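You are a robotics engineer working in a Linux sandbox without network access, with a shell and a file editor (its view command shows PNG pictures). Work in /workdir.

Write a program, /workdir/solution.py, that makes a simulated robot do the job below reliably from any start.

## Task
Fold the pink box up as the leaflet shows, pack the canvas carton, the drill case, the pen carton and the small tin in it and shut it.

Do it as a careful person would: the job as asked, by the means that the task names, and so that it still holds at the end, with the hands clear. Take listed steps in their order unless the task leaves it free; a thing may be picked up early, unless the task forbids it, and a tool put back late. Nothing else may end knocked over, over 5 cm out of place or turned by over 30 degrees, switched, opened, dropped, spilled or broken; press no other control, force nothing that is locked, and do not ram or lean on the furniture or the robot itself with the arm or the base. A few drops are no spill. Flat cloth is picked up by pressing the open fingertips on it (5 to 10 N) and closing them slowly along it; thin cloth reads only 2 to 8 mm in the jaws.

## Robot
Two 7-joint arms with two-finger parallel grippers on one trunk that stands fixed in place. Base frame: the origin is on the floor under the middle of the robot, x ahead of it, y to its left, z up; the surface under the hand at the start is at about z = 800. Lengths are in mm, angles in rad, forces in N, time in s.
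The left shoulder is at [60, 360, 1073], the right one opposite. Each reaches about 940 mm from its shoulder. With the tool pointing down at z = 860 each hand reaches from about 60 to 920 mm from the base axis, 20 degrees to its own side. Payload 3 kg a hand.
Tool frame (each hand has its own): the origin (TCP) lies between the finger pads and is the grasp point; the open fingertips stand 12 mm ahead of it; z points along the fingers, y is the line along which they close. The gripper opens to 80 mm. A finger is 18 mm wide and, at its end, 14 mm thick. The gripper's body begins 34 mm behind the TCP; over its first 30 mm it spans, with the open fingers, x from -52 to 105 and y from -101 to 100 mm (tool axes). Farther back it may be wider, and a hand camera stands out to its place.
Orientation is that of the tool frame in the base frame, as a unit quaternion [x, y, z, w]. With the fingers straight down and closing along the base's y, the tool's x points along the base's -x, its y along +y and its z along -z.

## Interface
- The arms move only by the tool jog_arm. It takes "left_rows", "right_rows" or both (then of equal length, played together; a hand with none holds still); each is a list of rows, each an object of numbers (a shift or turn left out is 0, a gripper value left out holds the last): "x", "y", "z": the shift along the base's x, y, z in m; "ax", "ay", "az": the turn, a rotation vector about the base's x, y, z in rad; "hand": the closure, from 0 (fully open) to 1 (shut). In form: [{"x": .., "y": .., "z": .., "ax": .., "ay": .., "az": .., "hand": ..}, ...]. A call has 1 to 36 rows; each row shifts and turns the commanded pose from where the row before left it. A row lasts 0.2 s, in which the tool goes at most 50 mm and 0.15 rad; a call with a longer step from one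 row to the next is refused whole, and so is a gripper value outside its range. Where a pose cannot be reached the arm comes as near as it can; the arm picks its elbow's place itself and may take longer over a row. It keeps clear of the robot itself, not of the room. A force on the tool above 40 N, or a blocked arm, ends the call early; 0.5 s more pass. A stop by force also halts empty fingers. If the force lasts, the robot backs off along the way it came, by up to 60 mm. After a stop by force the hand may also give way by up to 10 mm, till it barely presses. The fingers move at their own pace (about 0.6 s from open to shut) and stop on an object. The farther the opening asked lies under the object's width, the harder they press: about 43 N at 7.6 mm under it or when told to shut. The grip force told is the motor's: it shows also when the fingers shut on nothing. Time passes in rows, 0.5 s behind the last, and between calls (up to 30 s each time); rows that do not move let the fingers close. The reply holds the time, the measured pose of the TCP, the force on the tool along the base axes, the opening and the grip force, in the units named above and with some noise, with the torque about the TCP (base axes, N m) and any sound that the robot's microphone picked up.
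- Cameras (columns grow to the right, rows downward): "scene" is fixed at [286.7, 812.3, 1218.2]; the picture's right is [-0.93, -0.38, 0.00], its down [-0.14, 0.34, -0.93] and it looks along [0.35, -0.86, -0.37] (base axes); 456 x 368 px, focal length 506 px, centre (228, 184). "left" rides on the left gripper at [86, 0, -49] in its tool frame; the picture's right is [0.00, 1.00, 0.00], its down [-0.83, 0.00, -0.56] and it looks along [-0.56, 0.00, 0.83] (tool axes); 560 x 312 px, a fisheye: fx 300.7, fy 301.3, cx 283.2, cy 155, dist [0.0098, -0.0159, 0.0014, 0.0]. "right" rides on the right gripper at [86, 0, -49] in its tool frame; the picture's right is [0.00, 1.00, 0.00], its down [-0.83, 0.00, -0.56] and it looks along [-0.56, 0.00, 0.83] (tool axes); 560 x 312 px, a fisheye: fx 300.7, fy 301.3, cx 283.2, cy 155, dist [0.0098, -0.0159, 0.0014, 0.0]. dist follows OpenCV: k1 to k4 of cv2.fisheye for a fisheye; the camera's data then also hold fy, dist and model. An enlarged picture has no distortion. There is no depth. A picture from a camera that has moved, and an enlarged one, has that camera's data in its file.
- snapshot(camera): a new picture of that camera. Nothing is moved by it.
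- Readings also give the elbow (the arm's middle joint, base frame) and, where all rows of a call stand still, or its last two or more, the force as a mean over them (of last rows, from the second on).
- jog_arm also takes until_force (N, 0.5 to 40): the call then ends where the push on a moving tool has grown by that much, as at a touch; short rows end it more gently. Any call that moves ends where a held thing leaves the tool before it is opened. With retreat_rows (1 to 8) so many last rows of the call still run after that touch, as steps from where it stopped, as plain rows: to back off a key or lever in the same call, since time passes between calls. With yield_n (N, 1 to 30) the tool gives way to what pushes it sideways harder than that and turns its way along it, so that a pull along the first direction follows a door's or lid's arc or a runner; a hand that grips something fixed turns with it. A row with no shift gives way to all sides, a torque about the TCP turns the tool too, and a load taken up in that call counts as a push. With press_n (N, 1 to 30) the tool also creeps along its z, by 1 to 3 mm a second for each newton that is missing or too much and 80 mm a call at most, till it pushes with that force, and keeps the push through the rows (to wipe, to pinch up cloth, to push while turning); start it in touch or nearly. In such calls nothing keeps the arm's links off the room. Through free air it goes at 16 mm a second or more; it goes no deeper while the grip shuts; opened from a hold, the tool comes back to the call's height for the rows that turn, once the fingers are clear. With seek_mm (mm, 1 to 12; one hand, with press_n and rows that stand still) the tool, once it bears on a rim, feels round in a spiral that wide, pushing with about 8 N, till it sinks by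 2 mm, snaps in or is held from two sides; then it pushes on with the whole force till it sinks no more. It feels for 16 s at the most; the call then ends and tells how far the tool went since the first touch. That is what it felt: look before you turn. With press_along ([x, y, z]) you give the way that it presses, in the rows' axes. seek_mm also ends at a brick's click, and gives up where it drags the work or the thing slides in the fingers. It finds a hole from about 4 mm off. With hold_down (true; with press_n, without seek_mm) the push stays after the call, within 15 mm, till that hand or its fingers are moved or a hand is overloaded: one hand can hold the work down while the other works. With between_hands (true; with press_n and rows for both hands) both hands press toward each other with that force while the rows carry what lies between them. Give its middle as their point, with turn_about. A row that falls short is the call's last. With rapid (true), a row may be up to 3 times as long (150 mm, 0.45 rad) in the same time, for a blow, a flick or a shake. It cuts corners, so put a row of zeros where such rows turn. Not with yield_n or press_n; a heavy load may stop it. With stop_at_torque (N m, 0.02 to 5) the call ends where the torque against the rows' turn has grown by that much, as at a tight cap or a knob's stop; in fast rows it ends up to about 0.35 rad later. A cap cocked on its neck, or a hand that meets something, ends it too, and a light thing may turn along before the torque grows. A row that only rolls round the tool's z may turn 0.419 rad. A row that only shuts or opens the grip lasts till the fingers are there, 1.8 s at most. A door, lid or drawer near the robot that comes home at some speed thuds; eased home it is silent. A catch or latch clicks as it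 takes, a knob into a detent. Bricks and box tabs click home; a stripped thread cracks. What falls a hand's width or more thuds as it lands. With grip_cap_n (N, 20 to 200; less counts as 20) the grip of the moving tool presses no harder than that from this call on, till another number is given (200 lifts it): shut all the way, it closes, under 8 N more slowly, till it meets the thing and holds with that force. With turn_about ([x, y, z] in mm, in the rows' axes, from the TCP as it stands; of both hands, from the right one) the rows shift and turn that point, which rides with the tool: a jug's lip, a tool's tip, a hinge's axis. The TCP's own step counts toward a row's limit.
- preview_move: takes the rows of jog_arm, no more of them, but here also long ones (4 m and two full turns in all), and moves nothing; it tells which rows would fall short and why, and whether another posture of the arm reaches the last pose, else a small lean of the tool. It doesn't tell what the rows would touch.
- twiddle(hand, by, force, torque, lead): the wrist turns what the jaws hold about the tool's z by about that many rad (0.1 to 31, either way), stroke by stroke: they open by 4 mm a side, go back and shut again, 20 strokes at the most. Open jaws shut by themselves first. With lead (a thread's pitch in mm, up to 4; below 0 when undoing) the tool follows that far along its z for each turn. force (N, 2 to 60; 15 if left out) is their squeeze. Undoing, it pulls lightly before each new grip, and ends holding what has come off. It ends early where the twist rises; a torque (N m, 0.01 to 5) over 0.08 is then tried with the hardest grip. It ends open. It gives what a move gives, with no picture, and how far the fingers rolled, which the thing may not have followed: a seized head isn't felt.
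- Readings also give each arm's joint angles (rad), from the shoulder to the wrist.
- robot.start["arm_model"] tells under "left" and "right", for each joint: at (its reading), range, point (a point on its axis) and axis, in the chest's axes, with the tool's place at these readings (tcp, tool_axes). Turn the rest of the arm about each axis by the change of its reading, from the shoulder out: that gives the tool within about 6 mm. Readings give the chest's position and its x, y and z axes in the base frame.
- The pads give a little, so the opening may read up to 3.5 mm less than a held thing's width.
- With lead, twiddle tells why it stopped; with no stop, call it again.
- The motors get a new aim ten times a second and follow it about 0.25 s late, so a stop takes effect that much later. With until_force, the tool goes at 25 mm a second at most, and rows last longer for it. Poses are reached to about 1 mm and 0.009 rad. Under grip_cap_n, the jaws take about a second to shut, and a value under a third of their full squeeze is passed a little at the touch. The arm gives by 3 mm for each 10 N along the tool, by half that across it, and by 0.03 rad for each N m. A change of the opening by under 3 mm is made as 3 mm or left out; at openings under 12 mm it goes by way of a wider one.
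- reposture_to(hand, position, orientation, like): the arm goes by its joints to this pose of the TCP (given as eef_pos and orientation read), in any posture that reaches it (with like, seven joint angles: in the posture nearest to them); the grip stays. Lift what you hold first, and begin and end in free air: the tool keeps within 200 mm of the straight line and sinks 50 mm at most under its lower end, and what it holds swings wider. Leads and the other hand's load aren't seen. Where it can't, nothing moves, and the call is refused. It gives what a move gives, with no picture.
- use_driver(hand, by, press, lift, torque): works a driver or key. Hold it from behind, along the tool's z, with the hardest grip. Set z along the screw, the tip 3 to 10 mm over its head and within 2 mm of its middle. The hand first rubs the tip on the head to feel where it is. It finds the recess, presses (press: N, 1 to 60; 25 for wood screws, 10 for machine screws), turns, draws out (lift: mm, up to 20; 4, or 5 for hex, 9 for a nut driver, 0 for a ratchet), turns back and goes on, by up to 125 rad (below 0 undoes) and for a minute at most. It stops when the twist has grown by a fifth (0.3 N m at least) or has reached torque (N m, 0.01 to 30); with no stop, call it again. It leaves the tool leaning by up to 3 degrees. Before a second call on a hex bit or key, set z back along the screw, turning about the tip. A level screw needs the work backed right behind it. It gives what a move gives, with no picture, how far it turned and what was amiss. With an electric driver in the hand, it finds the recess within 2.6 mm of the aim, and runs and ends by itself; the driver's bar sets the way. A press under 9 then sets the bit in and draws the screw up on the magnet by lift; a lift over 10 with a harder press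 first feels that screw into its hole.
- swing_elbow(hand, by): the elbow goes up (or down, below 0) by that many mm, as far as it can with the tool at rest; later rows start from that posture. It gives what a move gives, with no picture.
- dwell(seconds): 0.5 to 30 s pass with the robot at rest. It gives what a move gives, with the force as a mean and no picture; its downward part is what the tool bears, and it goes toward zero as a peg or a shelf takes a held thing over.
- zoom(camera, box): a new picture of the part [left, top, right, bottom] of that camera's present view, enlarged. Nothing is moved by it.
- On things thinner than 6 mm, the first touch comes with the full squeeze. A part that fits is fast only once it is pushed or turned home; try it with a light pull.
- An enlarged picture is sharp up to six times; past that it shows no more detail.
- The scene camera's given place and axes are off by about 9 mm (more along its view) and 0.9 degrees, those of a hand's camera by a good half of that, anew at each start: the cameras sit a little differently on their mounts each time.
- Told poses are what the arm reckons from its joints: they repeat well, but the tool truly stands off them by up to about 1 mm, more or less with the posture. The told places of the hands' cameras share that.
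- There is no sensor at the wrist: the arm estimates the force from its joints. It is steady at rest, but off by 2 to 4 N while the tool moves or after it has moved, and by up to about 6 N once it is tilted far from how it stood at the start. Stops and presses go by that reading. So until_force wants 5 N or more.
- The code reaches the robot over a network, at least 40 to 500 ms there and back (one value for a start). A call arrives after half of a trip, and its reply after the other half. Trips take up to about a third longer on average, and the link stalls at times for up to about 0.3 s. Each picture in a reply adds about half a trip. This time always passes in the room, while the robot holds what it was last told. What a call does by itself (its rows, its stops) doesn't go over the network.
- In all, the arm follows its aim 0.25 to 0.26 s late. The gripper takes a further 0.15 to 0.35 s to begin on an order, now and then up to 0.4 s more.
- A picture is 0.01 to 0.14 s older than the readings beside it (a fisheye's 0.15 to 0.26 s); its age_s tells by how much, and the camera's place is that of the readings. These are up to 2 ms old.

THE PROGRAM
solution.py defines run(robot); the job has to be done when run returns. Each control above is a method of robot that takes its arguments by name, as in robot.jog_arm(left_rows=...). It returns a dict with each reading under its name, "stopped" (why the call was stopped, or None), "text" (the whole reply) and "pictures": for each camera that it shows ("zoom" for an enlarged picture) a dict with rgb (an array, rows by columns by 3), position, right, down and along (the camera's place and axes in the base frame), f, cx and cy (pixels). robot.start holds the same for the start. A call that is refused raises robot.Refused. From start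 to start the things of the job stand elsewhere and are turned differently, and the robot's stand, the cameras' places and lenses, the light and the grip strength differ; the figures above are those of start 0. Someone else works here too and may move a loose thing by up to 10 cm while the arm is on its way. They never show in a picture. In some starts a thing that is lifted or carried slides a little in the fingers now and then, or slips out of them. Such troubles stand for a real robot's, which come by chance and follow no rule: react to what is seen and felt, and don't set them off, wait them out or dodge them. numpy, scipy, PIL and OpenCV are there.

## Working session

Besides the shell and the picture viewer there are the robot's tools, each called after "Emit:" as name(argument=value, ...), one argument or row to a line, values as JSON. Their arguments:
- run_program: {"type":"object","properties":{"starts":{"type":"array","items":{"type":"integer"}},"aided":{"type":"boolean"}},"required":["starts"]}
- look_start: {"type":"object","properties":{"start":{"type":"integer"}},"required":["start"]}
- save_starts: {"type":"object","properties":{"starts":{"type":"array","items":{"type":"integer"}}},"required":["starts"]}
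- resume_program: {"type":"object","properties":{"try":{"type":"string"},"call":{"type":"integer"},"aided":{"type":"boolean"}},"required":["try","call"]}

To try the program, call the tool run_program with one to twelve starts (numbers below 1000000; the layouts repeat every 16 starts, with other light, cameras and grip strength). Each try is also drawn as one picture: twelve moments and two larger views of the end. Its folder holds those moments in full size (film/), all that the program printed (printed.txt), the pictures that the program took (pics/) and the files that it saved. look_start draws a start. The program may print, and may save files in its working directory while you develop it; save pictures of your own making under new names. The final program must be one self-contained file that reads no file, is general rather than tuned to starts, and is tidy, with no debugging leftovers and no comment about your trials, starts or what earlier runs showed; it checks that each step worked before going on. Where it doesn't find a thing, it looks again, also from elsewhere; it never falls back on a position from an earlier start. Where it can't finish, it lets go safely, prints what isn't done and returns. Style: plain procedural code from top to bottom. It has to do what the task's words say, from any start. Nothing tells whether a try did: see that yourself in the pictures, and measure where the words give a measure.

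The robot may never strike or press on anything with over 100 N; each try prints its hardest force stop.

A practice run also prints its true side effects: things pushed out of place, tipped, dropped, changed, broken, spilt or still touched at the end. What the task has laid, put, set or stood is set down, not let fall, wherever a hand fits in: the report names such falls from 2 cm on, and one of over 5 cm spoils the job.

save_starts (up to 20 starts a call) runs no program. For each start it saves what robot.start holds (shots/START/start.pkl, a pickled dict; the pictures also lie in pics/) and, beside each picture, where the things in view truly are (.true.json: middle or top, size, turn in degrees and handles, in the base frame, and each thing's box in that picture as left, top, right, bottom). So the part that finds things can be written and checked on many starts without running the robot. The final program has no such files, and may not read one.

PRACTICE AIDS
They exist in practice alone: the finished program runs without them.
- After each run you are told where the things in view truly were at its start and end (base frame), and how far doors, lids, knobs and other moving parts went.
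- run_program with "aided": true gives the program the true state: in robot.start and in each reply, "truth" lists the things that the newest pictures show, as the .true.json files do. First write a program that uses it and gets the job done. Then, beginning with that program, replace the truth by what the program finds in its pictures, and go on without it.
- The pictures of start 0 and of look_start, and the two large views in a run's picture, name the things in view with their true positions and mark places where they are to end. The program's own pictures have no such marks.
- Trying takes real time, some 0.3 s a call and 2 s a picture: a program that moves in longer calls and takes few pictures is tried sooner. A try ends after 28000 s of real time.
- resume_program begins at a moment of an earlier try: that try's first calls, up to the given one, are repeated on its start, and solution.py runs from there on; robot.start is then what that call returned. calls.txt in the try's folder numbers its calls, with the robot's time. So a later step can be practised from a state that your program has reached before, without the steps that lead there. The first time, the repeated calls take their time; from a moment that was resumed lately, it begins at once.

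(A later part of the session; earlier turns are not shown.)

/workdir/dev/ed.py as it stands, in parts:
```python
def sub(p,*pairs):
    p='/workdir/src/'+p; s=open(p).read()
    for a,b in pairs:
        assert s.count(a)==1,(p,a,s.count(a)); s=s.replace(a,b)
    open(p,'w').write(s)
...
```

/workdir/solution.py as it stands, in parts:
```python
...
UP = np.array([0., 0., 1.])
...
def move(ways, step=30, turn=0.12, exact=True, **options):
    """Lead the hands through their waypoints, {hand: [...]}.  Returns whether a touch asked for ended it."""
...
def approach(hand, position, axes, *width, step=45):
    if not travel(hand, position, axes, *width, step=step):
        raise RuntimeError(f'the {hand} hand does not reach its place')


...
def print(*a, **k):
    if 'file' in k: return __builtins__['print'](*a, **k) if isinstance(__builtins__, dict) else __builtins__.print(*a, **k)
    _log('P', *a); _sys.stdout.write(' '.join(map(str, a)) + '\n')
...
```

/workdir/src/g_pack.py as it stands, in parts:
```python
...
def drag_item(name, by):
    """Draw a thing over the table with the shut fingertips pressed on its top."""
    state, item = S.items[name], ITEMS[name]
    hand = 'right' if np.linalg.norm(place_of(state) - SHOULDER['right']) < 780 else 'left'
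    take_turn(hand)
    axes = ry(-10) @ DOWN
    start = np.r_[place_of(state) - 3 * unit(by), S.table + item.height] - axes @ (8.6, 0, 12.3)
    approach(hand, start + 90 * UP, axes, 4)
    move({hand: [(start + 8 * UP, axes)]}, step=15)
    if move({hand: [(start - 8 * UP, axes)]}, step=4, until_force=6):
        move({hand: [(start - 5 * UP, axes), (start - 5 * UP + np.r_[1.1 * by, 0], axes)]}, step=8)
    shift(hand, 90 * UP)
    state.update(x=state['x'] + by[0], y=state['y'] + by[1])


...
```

```bash
cd /workdir && cat src/a_head.py src/e_motion.py src/z_run.py
```

```text
"""Fold the pink mailer box, pack the four things in it and shut it.

Lengths are in mm and angles in degrees.  The box frame has its origin on the table under the
middle of the box's floor, +Y toward the front wall, +X toward the left side wall and +Z up.
"""
import re
from types import SimpleNamespace

import cv2
import numpy as np
from scipy.ndimage import binary_fill_holes
from scipy.spatial.transform import Rotation

UP = np.array([0., 0., 1.])
DOWN = np.diag([-1., 1., -1.])
HANDS = ('left', 'right')
SIDE = {'left': 1, 'right': -1}
SHOULDER = {'left': np.array([60., 360.]), 'right': np.array([60., -360.])}
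GRIP_HEIGHT, CARRY_HEIGHT = 21, 30

S = SimpleNamespace()


def rot(axis, deg):
    return Rotation.from_rotvec(np.radians(deg) * np.asarray(axis, float)).as_matrix()


def rx(deg):
    return rot((1, 0, 0), deg)


def ry(deg):
    return rot((0, 1, 0), deg)


def rz(deg):
    return rot((0, 0, 1), deg)


def cos(deg):
    return np.cos(np.radians(deg))


def sin(deg):
    return np.sin(np.radians(deg))


def heading(v):
    return np.degrees(np.arctan2(v[1], v[0]))


def wrap(deg, period=360):
    return (deg + period / 2) % period - period / 2


def unit(v):
    v = np.asarray(v, float)
    return v / np.linalg.norm(v)


# ---------------------------------------------------------------- moving the hands

PARK = {'left': np.array([400., 450., 1100.]), 'right': np.array([460., -500., 1100.])}
EASY_POSTURE = [0, 0, 0, 2.25, 0, 1, 0]
RIGHT_ELBOW_OUT = [-1.6, 0.5, 1.4, 2.5, -0.2, 0.45, -2.75]


def measured(hand):
    return np.array(S.reply[hand + '_eef_pos'], float), Rotation.from_quat(S.reply[hand + '_orientation']).as_matrix()


def opening(hand):
    return S.reply[hand + '_gripper_width']


def force(hand):
    return np.array(S.reply[hand + '_wrist_force'], float)


def closure(width):
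    return float(np.clip(1 - width / 80, 0, 1))


def between(start, way, step, turn):
    """The poses, one a row, that lead from start through the waypoints (position, axes[, opening])."""
    poses = []
    p0, r0 = start
    for p1, r1, *width in way:
        spin = Rotation.from_matrix(r1 @ r0.T).as_rotvec()
        n = int(max(1, np.ceil(np.linalg.norm(p1 - p0) / step), np.ceil(np.linalg.norm(spin) / turn)))
        for t in np.arange(1, n + 1) / n:
            poses.append((p0 + t * (p1 - p0), Rotation.from_rotvec(t * spin).as_matrix() @ r0, *width))
        p0, r0 = p1, r1
    return poses


def rows_for(start, poses):
    rows = []
    for (p0, r0, *_), (p1, r1, *width) in zip([start] + poses, poses):
        numbers = np.r_[(p1 - p0) / 1000, Rotation.from_matrix(r1 @ r0.T).as_rotvec()]
        rows.append(dict(zip(('x', 'y', 'z', 'ax', 'ay', 'az'), map(float, numbers))))
        if width:
            rows[-1]['hand'] = closure(width[0])
    return rows


def move(ways, step=30, turn=0.12, exact=True, **options):
    """Lead the hands through their waypoints, {hand: [...]}.  Returns whether a touch asked for ended it."""
    plans = {hand: between(S.aim[hand], way, step, turn) for hand, way in ways.items()}
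    count = max(map(len, plans.values()))
    plans = {hand: plan + [plan[-1][:2]] * (count - len(plan)) for hand, plan in plans.items()}
    for first in range(0, count, 36):
        part = {hand: plan[first:first + 36] for hand, plan in plans.items()}
        S.reply = S.robot.jog_arm(**{hand + '_rows': rows_for(S.aim[hand], part[hand]) for hand in part}, **options)
        S.aim.update({hand: part[hand][-1][:2] for hand in part})
        S.clicks += S.reply['text'].count('click')
        why = S.reply['stopped']
        short = re.search(r'short by ([\d.]+) mm and ([\d.]+) rad', S.reply['text'])
        if why is None and short and (float(short.group(1)) > 3 or float(short.group(2)) > 0.08):
            why = 'the arm falls short'
        if why is None:
            continue
        aims, S.aim = S.aim, {hand: measured(hand) for hand in HANDS}
        if 'as was asked' in why:
            return True
        if 'falls short' in why and not exact:
            return False
        if 'left the tool' not in why or S.load:
            raise RuntimeError(why)
        # A springy panel has slid off a finger, which does no harm: go on from that row.
        row = re.search(r'row (\d+)', S.reply['text'])
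        done = first + (int(row.group(1)) - 1 if row else 0)
        rest = {hand: plans[hand][done:] if hand in plans else [aims[hand]] for hand in HANDS}
        return move(rest, step * 1.01, min(turn * 1.01, 0.149), exact, **options)
    return False


def shift(hand, by, **options):
    position, axes = S.aim[hand]
    return move({hand: [(position + np.asarray(by, float), axes)]}, **options)


def set_jaws(hand, width, **options):
    move({hand: [(*S.aim[hand], width)]}, **options)


def hand_yaw(axes):
    """The hand's turn about the vertical, counted through the range that the wrist has."""
    return wrap(heading(-axes[:, 0]) - 45) + 45


def half_turned(first, second):
    """The upright hand midway between two of its turns, on the side that the wrist can pass."""
    return rz((hand_yaw(first) + hand_yaw(second)) / 2) @ DOWN


def travel(hand, position, axes, *width, step=45):
    """Go through free air to a pose, and see that the hand has got there."""
    for _ in range(3):
        here, turned = S.aim[hand]
        way = [(position, axes, *width)]
        if abs(hand_yaw(axes) - hand_yaw(turned)) > 120:
            way.insert(0, ((here + position) / 2, half_turned(turned, axes), *width))
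        move({hand: way + [(position, axes)]}, step=step, turn=0.148, exact=False)
        here, turned = measured(hand)
        off, askew = np.linalg.norm(here - position), Rotation.from_matrix(turned @ axes.T).magnitude()
        if off > 1.5 or askew > 0.015:
            S.aim[hand] = here, turned
        if off < 4 and askew < 0.04:
            return True
    return False


def approach(hand, position, axes, *width, step=45):
    if not travel(hand, position, axes, *width, step=step):
        raise RuntimeError(f'the {hand} hand does not reach its place')


def take_posture(hand, like):
    """With the hand where it is, bring the arm into the posture nearest to these joint angles."""
    position, axes = S.aim[hand]
    try:
        S.reply = S.robot.reposture_to(hand=hand, position=position.tolist(), like=like,
                                       orientation=Rotation.from_matrix(axes).as_quat().tolist())
    except S.robot.Refused as trouble:
        print(f'The {hand} arm keeps its posture: {trouble}')
    S.aim[hand] = measured(hand)


def park(hand):
    """Take a free hand out of the way, and bring its arm back into an easy posture."""
    here, axes = S.aim[hand]
    if here[2] < S.table + 200:
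        move({hand: [(np.r_[here[:2], S.table + 200], axes)]}, step=45, exact=False)
    travel(hand, PARK[hand], DOWN, 80)
    if abs(S.reply[hand + '_joint angles'][2]) > 0.3:
        take_posture(hand, EASY_POSTURE)


def back_off(hand):
    """Let go of whatever card the hand has, and draw it out the way it points."""
    S.holding.discard(hand)
    S.aim[hand] = here, axes = measured(hand)
    set_jaws(hand, max(opening(hand), 36))
    move({hand: [(here - 40 * axes[:, 2], axes), (here - 40 * axes[:, 2] + 70 * UP, axes)]}, step=20, exact=False)


def attempt(what, hands, action, is_done, tries=3):
    """Do a step till the check finds it done."""
    for _ in range(tries):
        try:
            action()
        except RuntimeError as trouble:
            print(f'{what}: {trouble}')
            for hand in hands:
                back_off(hand)
        if is_done():
            return
    raise RuntimeError(f'could not {what}')


# ---------------------------------------------------------------- looking

def box_axes():
    return rz(S.box['yaw'])


def world(point):
    """A point of the box frame in the base frame."""
    return np.array([S.box['x'], S.box['y'], S.table]) + box_axes() @ np.asarray(point, float)


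def in_box(point):
    return box_axes().T @ (point - world((0, 0, 0)))


def take_picture(hand):
    pic = dict(S.robot.snapshot(camera=hand)['pictures'][hand], hand=hand)
    pic['clear'] = clear_of_hands(pic)
    return pic


def look_at(hand, target, yaw=0, distance=400, tilt=15):
    """A picture from that far off; with a tilt of 34 degrees the camera looks straight down."""
    axes = rz(yaw) @ ry(tilt) @ DOWN
    travel(hand, target - axes @ (distance * np.array([-0.56, 0, 0.83]) + [86, 0, -49]), axes, 80)
    return take_picture(hand)


def see_box(unknown=None, hand='right', at=(0, -60, 0), distance=400, tilt=15, guesses=({},)):
    """Look at the box and bring its place and its creases' angles up to date."""
    for yaw, farther in ((0, 0), (-25 * SIDE[hand], 40), (0, 110)):
        pic = look_at(hand, world(at), yaw, distance + farther, tilt)
        state, share = find_box(pic, [{**S.box, **guess} for guess in guesses], unknown or {})
        if share > 0.55:
            S.box = state
            return pic
    raise RuntimeError('the box is not to be seen')


def crease_within(name, low, high, **view):
    see_box({name: np.arange(0, 131, 4)}, **view)
    return low <= S.box[name] <= high


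# ---------------------------------------------------------------- the job

STEPS = (
    ('look round', survey),
    ("lay the blank at the table's edge", lay_blank),
    ("calibrate the left hand's camera", calibrate_left),
    ('fold the side walls', fold_side_walls),
    ('fold the ears', fold_ears),
    ('roll the front wall', fold_front),
    ("fold the lid's wings", fold_wings),
    ("fold the lid's flap", fold_flap),
    ('set the wings upright', set_wings),
    ('pack the four things', pack),
    ('shut the lid', shut_lid),
)


def let_go():
    for hand in HANDS:
        try:
            drop_load()
            back_off(hand)
            park(hand)
        except (RuntimeError, S.robot.Refused) as trouble:
            print(f'The {hand} hand could not be taken clear: {trouble}')


def run(robot):
    S.robot, S.reply = robot, robot.start
    S.aim = {hand: measured(hand) for hand in HANDS}
    S.mount = {hand: np.zeros(6) for hand in HANDS}
    S.table, S.holding, S.looks, S.load, S.clicks = 800., set(), dict(ITEMS), None, 0
    for i, (_, step) in enumerate(STEPS):
        try:
            step()
        except Exception as trouble:
            print(f'Stopped: {trouble}.  Not done: ' + '; '.join(what for what, _ in STEPS[i:]) + '.')
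            let_go()
            return
    print('The box is folded, packed and shut.')
```

```bash
cd /workdir && cat src/d_find.py src/h_lid.py; cat dev/build.py
```

```text
# ---------------------------------------------------------------- finding things in a picture

# seen: the faces that show the thing's colour; edged: those whose edges are sharp enough to measure.
# slot: where in the box it is let down; shove: how far it is then pushed toward a side wall;
# grip: how far from its middle it is held; least: the poorest match that counts in the shade of the tray.
ITEMS = {
    'drill case': SimpleNamespace(
        length=85, width=52, height=20, colour=rainbow, seen=level_face(rectangle(74, 41.5), 20),
        edged=level_face(rectangle(74, 41.5), 20), slot=(30, 24), shove=23, grip=0, least=0.48),
    'small tin': SimpleNamespace(
        length=45, width=45, height=19, colour=crimson, seen=level_face(disc(15.2), 19),
        edged=level_face(disc(15.2), 19), slot=(33, -50), shove=25, grip=0, least=0.46),
    'pen carton': SimpleNamespace(
        length=125, width=26, height=18, colour=blue, seen=carton_faces(125, 26, 18),
        edged=level_face(rectangle(125, 26), 18), slot=(-43, -4), shove=-23, grip=0, least=0.35),
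    'canvas carton': SimpleNamespace(
        length=130, width=45, height=20, colour=green, seen=carton_faces(130, 45, 20),
        edged=carton_faces(130, 45, 20), slot=(-9, -6), shove=0, grip=26, least=0.3),
}

# The drill case is known by its top; fallen upside down, it is plain white.
PLAIN_FACE = level_face(rectangle(85, 52), 20)
UNDERSIDES = {'drill case': SimpleNamespace(**dict(vars(ITEMS['drill case']), colour=pale,
                                                   seen=PLAIN_FACE, edged=PLAIN_FACE))}


def tipped(faces):
    """The shape of a thing whose +x end is lowered by the state's pitch."""
    def shape(state):
        turn = ry(state['pitch'])
        return [(outline, turn @ axes, turn @ origin, half) for outline, axes, origin, half in faces]
    return shape


def find_item(pic, name, near, reach, z=0., least=0.48, pitch=0.):
    """Place and turn of a thing that lies z over the table within reach of a point, or None."""
    item = S.looks[name]
    state = dict(x=near[0], y=near[1], yaw=0., z=z, pitch=pitch)
    yaws = np.arange(0, 360, 10) if pitch else np.arange(0, 180, 6) if item.length > item.width else [0.]
    if item.colour is rainbow:
        stripe = level_face(rectangle(18, 41.5), item.height)
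        state, score = search(pic, yellow(pic)[1], tipped(stripe), state, reach, yaws, item.height, 2)
        if score < 0.45:
            return None
        reach, yaws = (16, 16), state['yaw'] + np.arange(-12, 13, 4)
        yaws = np.r_[yaws, yaws + 180] if pitch else yaws
    strength, sure = item.colour(pic)
    state, score = search(pic, sure, tipped(item.seen), state, reach, yaws, item.height, 2)
    if score < (0.65 if item.colour is pale else least):
        return None
    state, _ = fit([(pic, strength)], tipped(item.edged), state, dict(x=2, y=2, yaw=3), (4, 3, 3))
    return dict(state, score=score)


def find_fallen(pics, name, near):
    """From several views: the pose of a thing that may lean on something or lie on top of it, or None."""
    item = S.looks[name]
    views = [(pic, item.colour(pic)[0]) for pic in pics]
    votes = [(2 * item.colour(pic)[1] - 1) * pic['clear'] for pic in pics]

    def cover(state):
        return sum(np.sum(vote * silhouette(pic, tipped(item.seen), state)) for pic, vote in zip(pics, votes))

    poses = [(z, 0) for z in (0, 20, 57)] + [(item.length / 2 * sin(pitch), pitch) for pitch in range(15, 91, 15)]
    states = [find_item(pic, name, near, (110, 130), z, item.least, pitch) for pic in pics for z, pitch in poses]
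    states = [fit(views, tipped(item.edged), state, dict(x=5, y=5, z=5, yaw=5, pitch=8))[0]
              for state in sorted(filter(None, states), key=cover)[-4:]]
    return max([state for state in states if cover(state) > 0], key=cover, default=None)


def find_table_edge(pics, near):
    """The table's front edge as (x at near's y, slope): the light line that stays put between views."""
    ridges, counts = 0, 0
    for pic in pics:
        grey = np.log(channels(pic).mean(0) + 12)
        free = pic['clear'] * (cv2.dilate(pink(pic)[1], np.ones((7, 7), np.uint8)) < 0.3)
        top, xs, ys = top_view(pic, grey, (near[0] - 190, near[1]), (160, 450), S.table, 2)
        seen = top_view(pic, free.astype(np.float32), (near[0] - 190, near[1]), (160, 450), S.table, 2)[0]
        seen = cv2.erode(seen, np.ones((9, 1), np.uint8), borderValue=0) > 0.9
        top = cv2.blur(top, (9, 1))
        ridge = np.clip(top - np.roll(top, 3, 0), 0, 0.3) + np.clip(top - np.roll(top, -3, 0), -0.05, 0.15)
        ridges, counts = ridges + ridge * seen, counts + seen
    best = (-np.inf, None, None)
    for slope in np.arange(-0.08, 0.081, 0.004):
        rows = np.clip(np.arange(len(xs))[:, None] + np.round(slope * (ys - near[1]) / 2).astype(int), 0, len(xs) - 1)
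        score = np.take_along_axis(ridges, rows, 0).sum(1) / (np.take_along_axis(counts, rows, 0).sum(1) + 150)
        if score.max() > best[0]:
            best = score.max(), xs[np.argmax(score)], slope
    return best


def find_leaflet(pic, edge):
    """The x of the standing leaflet's front foot and the y of its right end, or None."""
    grey = channels(pic).mean(0)
    light = (grey > max(70, 0.55 * np.percentile(grey, 98))) & (pink(pic)[1] < 0.5)
    top, xs, ys = top_view(pic, light * pic['clear'], (edge + 230, 80), (110, 340), S.table, 2)
    top = cv2.morphologyEx((top > 0.5).astype(np.uint8), cv2.MORPH_OPEN, np.ones((3, 3), np.uint8))
    _, labels, stats, _ = cv2.connectedComponentsWithStats(top)
    if len(stats) < 2 or stats[1:, cv2.CC_STAT_WIDTH].max() < 100:
        return None
    sheet = labels == 1 + np.argmax(stats[1:, cv2.CC_STAT_WIDTH])
    foot = np.median(xs[np.argmax(sheet, 0)][sheet.any(0)])
    return foot, ys[sheet[(xs > foot - 4) & (xs < foot + 30)].any(0)].min()


def find_ear(pic, state, name):
    """An ear's angle.  It stands pink on pink, so this is read from the pale cut edge along its top."""
    lines = cv2.morphologyEx(pink(pic)[0], cv2.MORPH_BLACKHAT, np.ones((7, 7), np.uint8)) * pic['clear']
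    lines = cv2.GaussianBlur(lines, (0, 0), 1)
    on_top = np.abs(OUTLINES[name][0][:, 0]) > 132
    nudges = np.array([(u, v) for u in (-1, 0, 1) for v in (-1, 0, 1)])

    def match(angle):
        points = placed_faces(box_faces, {**state, name: angle}, pic['position'])[list(PANELS).index(name)][0]
        return sample(lines, project(pic, points[on_top]) + nudges[:, None]).mean(1).max()

    angle = max(range(121), key=match)
    return float(angle) if match(angle) > 4 else 0.


def find_box(pic, guesses, unknown):
    """Fit the box to a picture, beginning with the likeliest of the states guessed.

    unknown gives for some creases all the angles to be tried; other bent ones may be a little off.
    Returns the state and the share of its outline that fits.
    """
    strength, sure = pink(pic)
    votes = (2 * sure - 1) * pic['clear']
    state = max(guesses, key=lambda guess: np.sum(votes * silhouette(pic, box_faces, guess)))
    loose = [name for name in PANELS if name != 'floor' and state[name] > 10]
    near, score = search(pic, sure, box_faces, state, (18, 18), state['yaw'] + np.arange(-4, 5, 2), 3, 3)
    if score < 0.8 * pic['clear'][silhouette(pic, box_faces, near) > 0].mean():
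        far, far_score = search(pic, sure, box_faces, state, (150, 150), state['yaw'] + np.arange(-45, 46, 3), 3, 4)
        if far_score > score + 0.04:
            near = far
    state = fit([(pic, strength)], box_faces, near, dict(x=5, y=5, yaw=2), (6, 4))[0]
    for _ in range(2 if len(unknown) > 1 else 1):
        for name, angles in unknown.items():
            scores = [np.sum(votes * silhouette(pic, box_faces, {**state, name: a})) - abs(a - state[name])
                      for a in angles]
            state[name] = float(angles[np.argmax(scores)])
    spread = {'x': 5, 'y': 5, 'yaw': 2, **{name: 1.5 for name in loose}, **{name: 5 for name in unknown}}
    return fit([(pic, strength)], box_faces, state, spread, (5, 4, 3))



# ---------------------------------------------------------------- shutting the lid

def backward(angle):
    """The direction of a panel behind the tray that is raised by that angle from lying flat."""
    return np.array([0, -cos(angle), sin(angle)])


def on_lid(back, lid, radius):
    """A point on the lid's outside, with the back wall and the lid at these angles from the table."""
    return (0, -86.5, 1.5) + 53.3 * backward(back) + radius * backward(lid) + 1.5 * backward(lid - 90)


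def flap_grip(back, lid, flap, slack=0):
    point = on_lid(back, lid, 163.2 + slack) + 1.5 * backward(lid + 90) + 34.3 * backward(lid + flap)
    return world(point), box_axes() @ rx(90 - lid - flap) @ DOWN


def fingertip_on_lid(back, lid, radius, pitch, spin, width):
    """The right hand's foremost fingertip corner on the lid's outside."""
    axes = rx(pitch) @ rz(spin) @ DOWN
    corner = on_lid(back, lid, radius) + (8.6, 0, 0)
    return world(corner - axes @ (-8.6, width / 2 + 12.9, 12.3)), box_axes() @ axes, width


def cradle(open_by, gap=0):
    """One finger behind the back wall and the other on the lid, which stands open by that angle."""
    rise = 1.5 + 8.8 * cos(open_by) - (2 + gap) * sin(open_by)
    axes = rx(open_by + np.degrees(np.arcsin(rise / 80))) @ DOWN
    return world((0, -88.5 - gap, 46) + axes @ (0, 40, -12.3)), box_axes() @ axes, 80


def from_the_front(point, width):
    """The left hand's fingertips, slanting down from the front, with their lower edge at a box point."""
    axes = rx(-45) @ rz(-90) @ DOWN
    return world(point - axes @ (-8.6, 0, 12.3)), box_axes() @ axes, width


def on_flap(open_by, flap):
    lid = 180 - open_by
    crease = on_lid(90, lid, 163.2) + 1.5 * backward(lid + 90)
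    return crease + 24 * backward(lid + flap) + 1.5 * backward(lid + flap - 90)


def steady_tray():
    """The left fingertips press on the front wall's upper edge."""
    edge = np.array([0, 84.4, 59.8])
    approach('left', *from_the_front(edge + (0, 40, 80), 60))
    move({'left': [from_the_front(edge + 4 * UP, 60)]})
    move({'left': [from_the_front(edge - 6 * UP, 60)]}, step=5)


def raise_lid():
    """Lift the lid upright by its flap, so that it afterwards stands high enough to get behind."""
    back, bend, flap = S.box['back wall'], S.box['lid'], S.box['flap']
    position, axes = flap_grip(back, back + bend, flap)
    approach('right', position - 70 * axes[:, 2], axes, 44)
    move({'right': [(position, axes)]}, step=25)
    set_jaws('right', 0)
    if not 1 < opening('right') < 5:
        raise RuntimeError('the jaws have missed the flap')
    up = np.arange(back + 4, 89, 4)
    move({'right': [flap_grip(a, max(a, back + bend), flap - 0.2 * a, 1) for a in up]}, step=18)
    move({'right': [flap_grip(a, a, flap - 0.36 * (a - 40)) for a in range(82, 39, -6)]}, step=25)
    set_jaws('right', 60)
    shift('right', 60 * UP)


def swing_lid_over():
    """Get the fingers behind the raised lid, and push it up and over till the hand cradles it.

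    The wings pass over the back ears only if the back wall rises first.  So a lid that is
    still in line with the back wall is pushed near its end, and one that is bent near its crease.
    """
    back, bend = S.box['back wall'], S.box['lid']
    if bend < 15:
        way = [(a, a, 150, 45, spin, 0) for a, spin in ((30, 90), (45, 90), (55, 90), (60, 60), (65, 30))]
        way += [(a, a, 150, 45, 0, 4 * (a - 70)) for a in range(70, 91, 4)]
        way += [(90, a, radius, pitch, 0, 80) for a, radius, pitch in ((105, 150, 45), (120, 140, 42), (135, 110, 36))]
        way = [step for step in way if step[1] > back + bend - 3]
    else:
        way = [(a, a + bend, 15, 40, 90, 0) for a in np.linspace(back, 90, 8)]
        way += [(90, 136 + 2 * i, radius, 38 - 2 * i, spin, width)
                for i, (radius, spin, width) in enumerate(((22, 45, 0), (30, 0, 0), (48, 0, 27), (67, 0, 54)))]
    _, _, radius, _, spin, width = way[0]
    position, axes, _ = fingertip_on_lid(back - 13, back + bend - 13, radius, 38, spin, width)
    behind = position + box_axes() @ (0, -55, 5)
    approach('right', behind + 120 * UP, axes, width)
    move({'right': [(behind, axes), (position, axes)]})
    move({'right': [fingertip_on_lid(*step) for step in way + [(90, 145, 85, 30, 0, 80)]]}, step=20, turn=0.148)
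    move({'right': [cradle(35, 8), cradle(34)]}, step=5, turn=0.06)


def tuck_flap():
    """The left fingertips bend the flap in behind the front wall while the right hand lowers the lid."""
    shift('left', box_axes() @ (0, 70, 20))
    move({'right': [cradle(28), cradle(21)]}, step=5, turn=0.06)
    touch = on_flap(21, min(S.box['flap'], 64))
    move({'left': [from_the_front(touch + off, 40) for off in ((0, 25, 20), (0, 5, 3))]}, step=25)
    move({'left': [from_the_front(on_flap(21, a), 40) for a in (70, 85, 95, 105, 116)]}, step=4)
    tips = [on_flap(a, 116) for a in (19, 17, 15, 13.5)] + [np.array((0, y, 69.)) for y in (70.5, 73, 76)]
    move({'left': [from_the_front(tip, 40) for tip in tips],
          'right': [cradle(a) for a in (19, 17, 14.5, 12, 10.5, 9, 7.5)]}, step=40)
    move({'left': [from_the_front(np.array(point), 40) for point in ((0, 100, 75), (0, 160, 130))]}, step=25)
    move({'right': [cradle(4), cradle(0)]}, step=5, turn=0.04)
    shift('right', box_axes() @ (0, -3, 8), step=4)
    shift('right', 120 * UP, step=20)


def close_lid():
    steady_tray()
    for _ in range(2):
        if S.box['back wall'] < 21:
            raise_lid()
            see_box({'back wall': np.arange(0, 61, 3), 'flap': np.arange(40, 91, 5)}, at=(0, -230, 40), distance=330,
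                    guesses=({'back wall': 26.}, {'back wall': 0., 'lid': 26.}))
    if S.box['back wall'] < 21:
        raise RuntimeError('the lid does not stay raised')
    swing_lid_over()
    tuck_flap()


def lid_is_shut():
    park('left')
    guesses = [{'back wall': float(back), 'lid': float(lid), 'flap': 88. if back + lid > 160 else 60.}
               for back in range(0, 91, 5) for lid in range(0, min(back + 21, 96), 5)]
    see_box({'back wall': np.arange(0, 91, 3), 'lid': np.arange(0, 97, 3), 'flap': np.arange(40, 91, 5)},
            at=(0, -190, 40), distance=420, tilt=10, guesses=guesses)
    return S.box['back wall'] > 82 and S.box['back wall'] + S.box['lid'] > 175


def shut_lid():
    park('left')
    park('right')
    place_tray(100, 0, (0, -130, 0), slack=12)
    attempt('shut the lid', HANDS, close_lid, lid_is_shut)
    park('right')

"""build.py final | dev [first last state_run]"""
import sys,glob,re
s=''.join(open(f).read() for f in sorted(glob.glob('/workdir/src/*.py')))
s=re.sub(r'\n{4,}','\n\n\n',s)
if sys.argv[1]=='dev':
    a=sys.argv[2:]+['0','99',''][len(sys.argv)-2:]
    s+=f"\n_FIRST, _LAST, _STATE = {a[0]}, {a[1]}, '{a[2]}'\n"+open('/workdir/dev/tail.py').read()
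import os
if os.environ.get('EXP'): s+=open(os.environ['EXP']).read()
open('/workdir/solution.py','w').write(s); compile(s,'s','exec')
```

```bash
cd /workdir && python - <<'E'
import sys; sys.path.insert(0,'dev')
from ed import sub
sub('src/g_pack.py',("""    approach(hand, start + 90 * UP, axes, 4)
    move({hand: [(start + 8 * UP, axes)]}, step=15)
""","""    approach(hand, start + 100 * UP, axes, 4)
    if move({hand: [(start + 10 * UP, axes)]}, step=6, until_force=9):
        raise RuntimeError(f'the {name} does not lie flat')
"""))
E
grep -n "does not lie flat" -B4 -A6 src/g_pack.py; python dev/build.py final; awk 'length>120' solution.py; grep -n "truth\|_log\|open(" solution.py; python -m pyflakes solution.py 2>&1 | head; wc -l solution.py; rm -rf dev/src_final4; cp -r src dev/src_final4; cp solution.py dev/solution_final4.py; cat dev/sheet.py
```

```text
python3.13: No module named pyflakes
1753 solution.py
"""sheet.py run : last pictures of each try side by side"""
import sys,glob,cv2,numpy as np
rows=[]
for d in sorted(glob.glob(f'/workdir/runs/{sys.argv[1]}_start*')):
    p=sorted(glob.glob(d+'/pics/*_right.png'))
    ims=[cv2.imread(f) for f in (p[-4],p[-1])]
    ims=[cv2.resize(i[:, 80:480],None,fx=1,fy=1) for i in ims]
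    ims=[np.clip((i/255.)**0.7*255,0,255).astype(np.uint8) for i in ims]
    r=np.hstack(ims); cv2.putText(r,d.split('_')[-1],(5,20),0,0.7,(0,255,255),2); rows.append(r)
while len(rows)%2: rows.append(rows[0]*0)
cv2.imwrite('/workdir/v/a.png',np.vstack([np.hstack(rows[i:i+2]) for i in range(0,len(rows),2)]))Traceback (most recent call last):
  File "<stdin>", line 3, in <module>
  File "/workdir/dev/ed.py", line 2, in sub
    p='/workdir/src/'+p; s=open(p).read()
                           ~~~~^^^
FileNotFoundError: [Errno 2] No such file or directory: '/workdir/src/src/g_pack.py'
```

```bash
cd /workdir && python - <<'E'
import sys; sys.path.insert(0,'dev')
from ed import sub
sub('g_pack.py',("""    approach(hand, start + 90 * UP, axes, 4)
    move({hand: [(start + 8 * UP, axes)]}, step=15)
""","""    approach(hand, start + 100 * UP, axes, 4)
    if move({hand: [(start + 10 * UP, axes)]}, step=6, until_force=9):
        raise RuntimeError(f'the {name} does not lie flat')
"""))
E
grep -n "does not lie flat" -B4 -A6 src/g_pack.py; python dev/build.py final; awk 'length>120' solution.py; grep -n "truth\|_log\|open(" solution.py; wc -l solution.py; rm -rf dev/src_final4; cp -r src dev/src_final4; cp solution.py dev/solution_final4.py
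python - <<'E'
import ast,re
s=open('/workdir/solution.py').read()
t=ast.parse(s)
names=[n.name for n in t.body if isinstance(n,ast.FunctionDef)]
for n in t.body:
    if isinstance(n,ast.Assign):
        for x in ast.walk(n.targets[0]):
            if isinstance(x,ast.Name): names.append(x.id)
print([n for n in names if len(re.findall(r'\b'+n+r'\b',s))<2])
import collections
print([n for n,c in collections.Counter(names).items() if c>1])
E
python dev/sheet.py 078
```

```text
125-    axes = ry(-10) @ DOWN
126-    start = np.r_[place_of(state) - 3 * unit(by), S.table + item.height] - axes @ (8.6, 0, 12.3)
127-    approach(hand, start + 100 * UP, axes, 4)
128-    if move({hand: [(start + 10 * UP, axes)]}, step=6, until_force=9):
129:        raise RuntimeError(f'the {name} does not lie flat')
130-    if move({hand: [(start - 8 * UP, axes)]}, step=4, until_force=6):
131-        move({hand: [(start - 5 * UP, axes), (start - 5 * UP + np.r_[1.1 * by, 0], axes)]}, step=8)
132-    shift(hand, 90 * UP)
133-    state.update(x=state['x'] + by[0], y=state['y'] + by[1])
134-
135-
1754 solution.py
[]
[]
```

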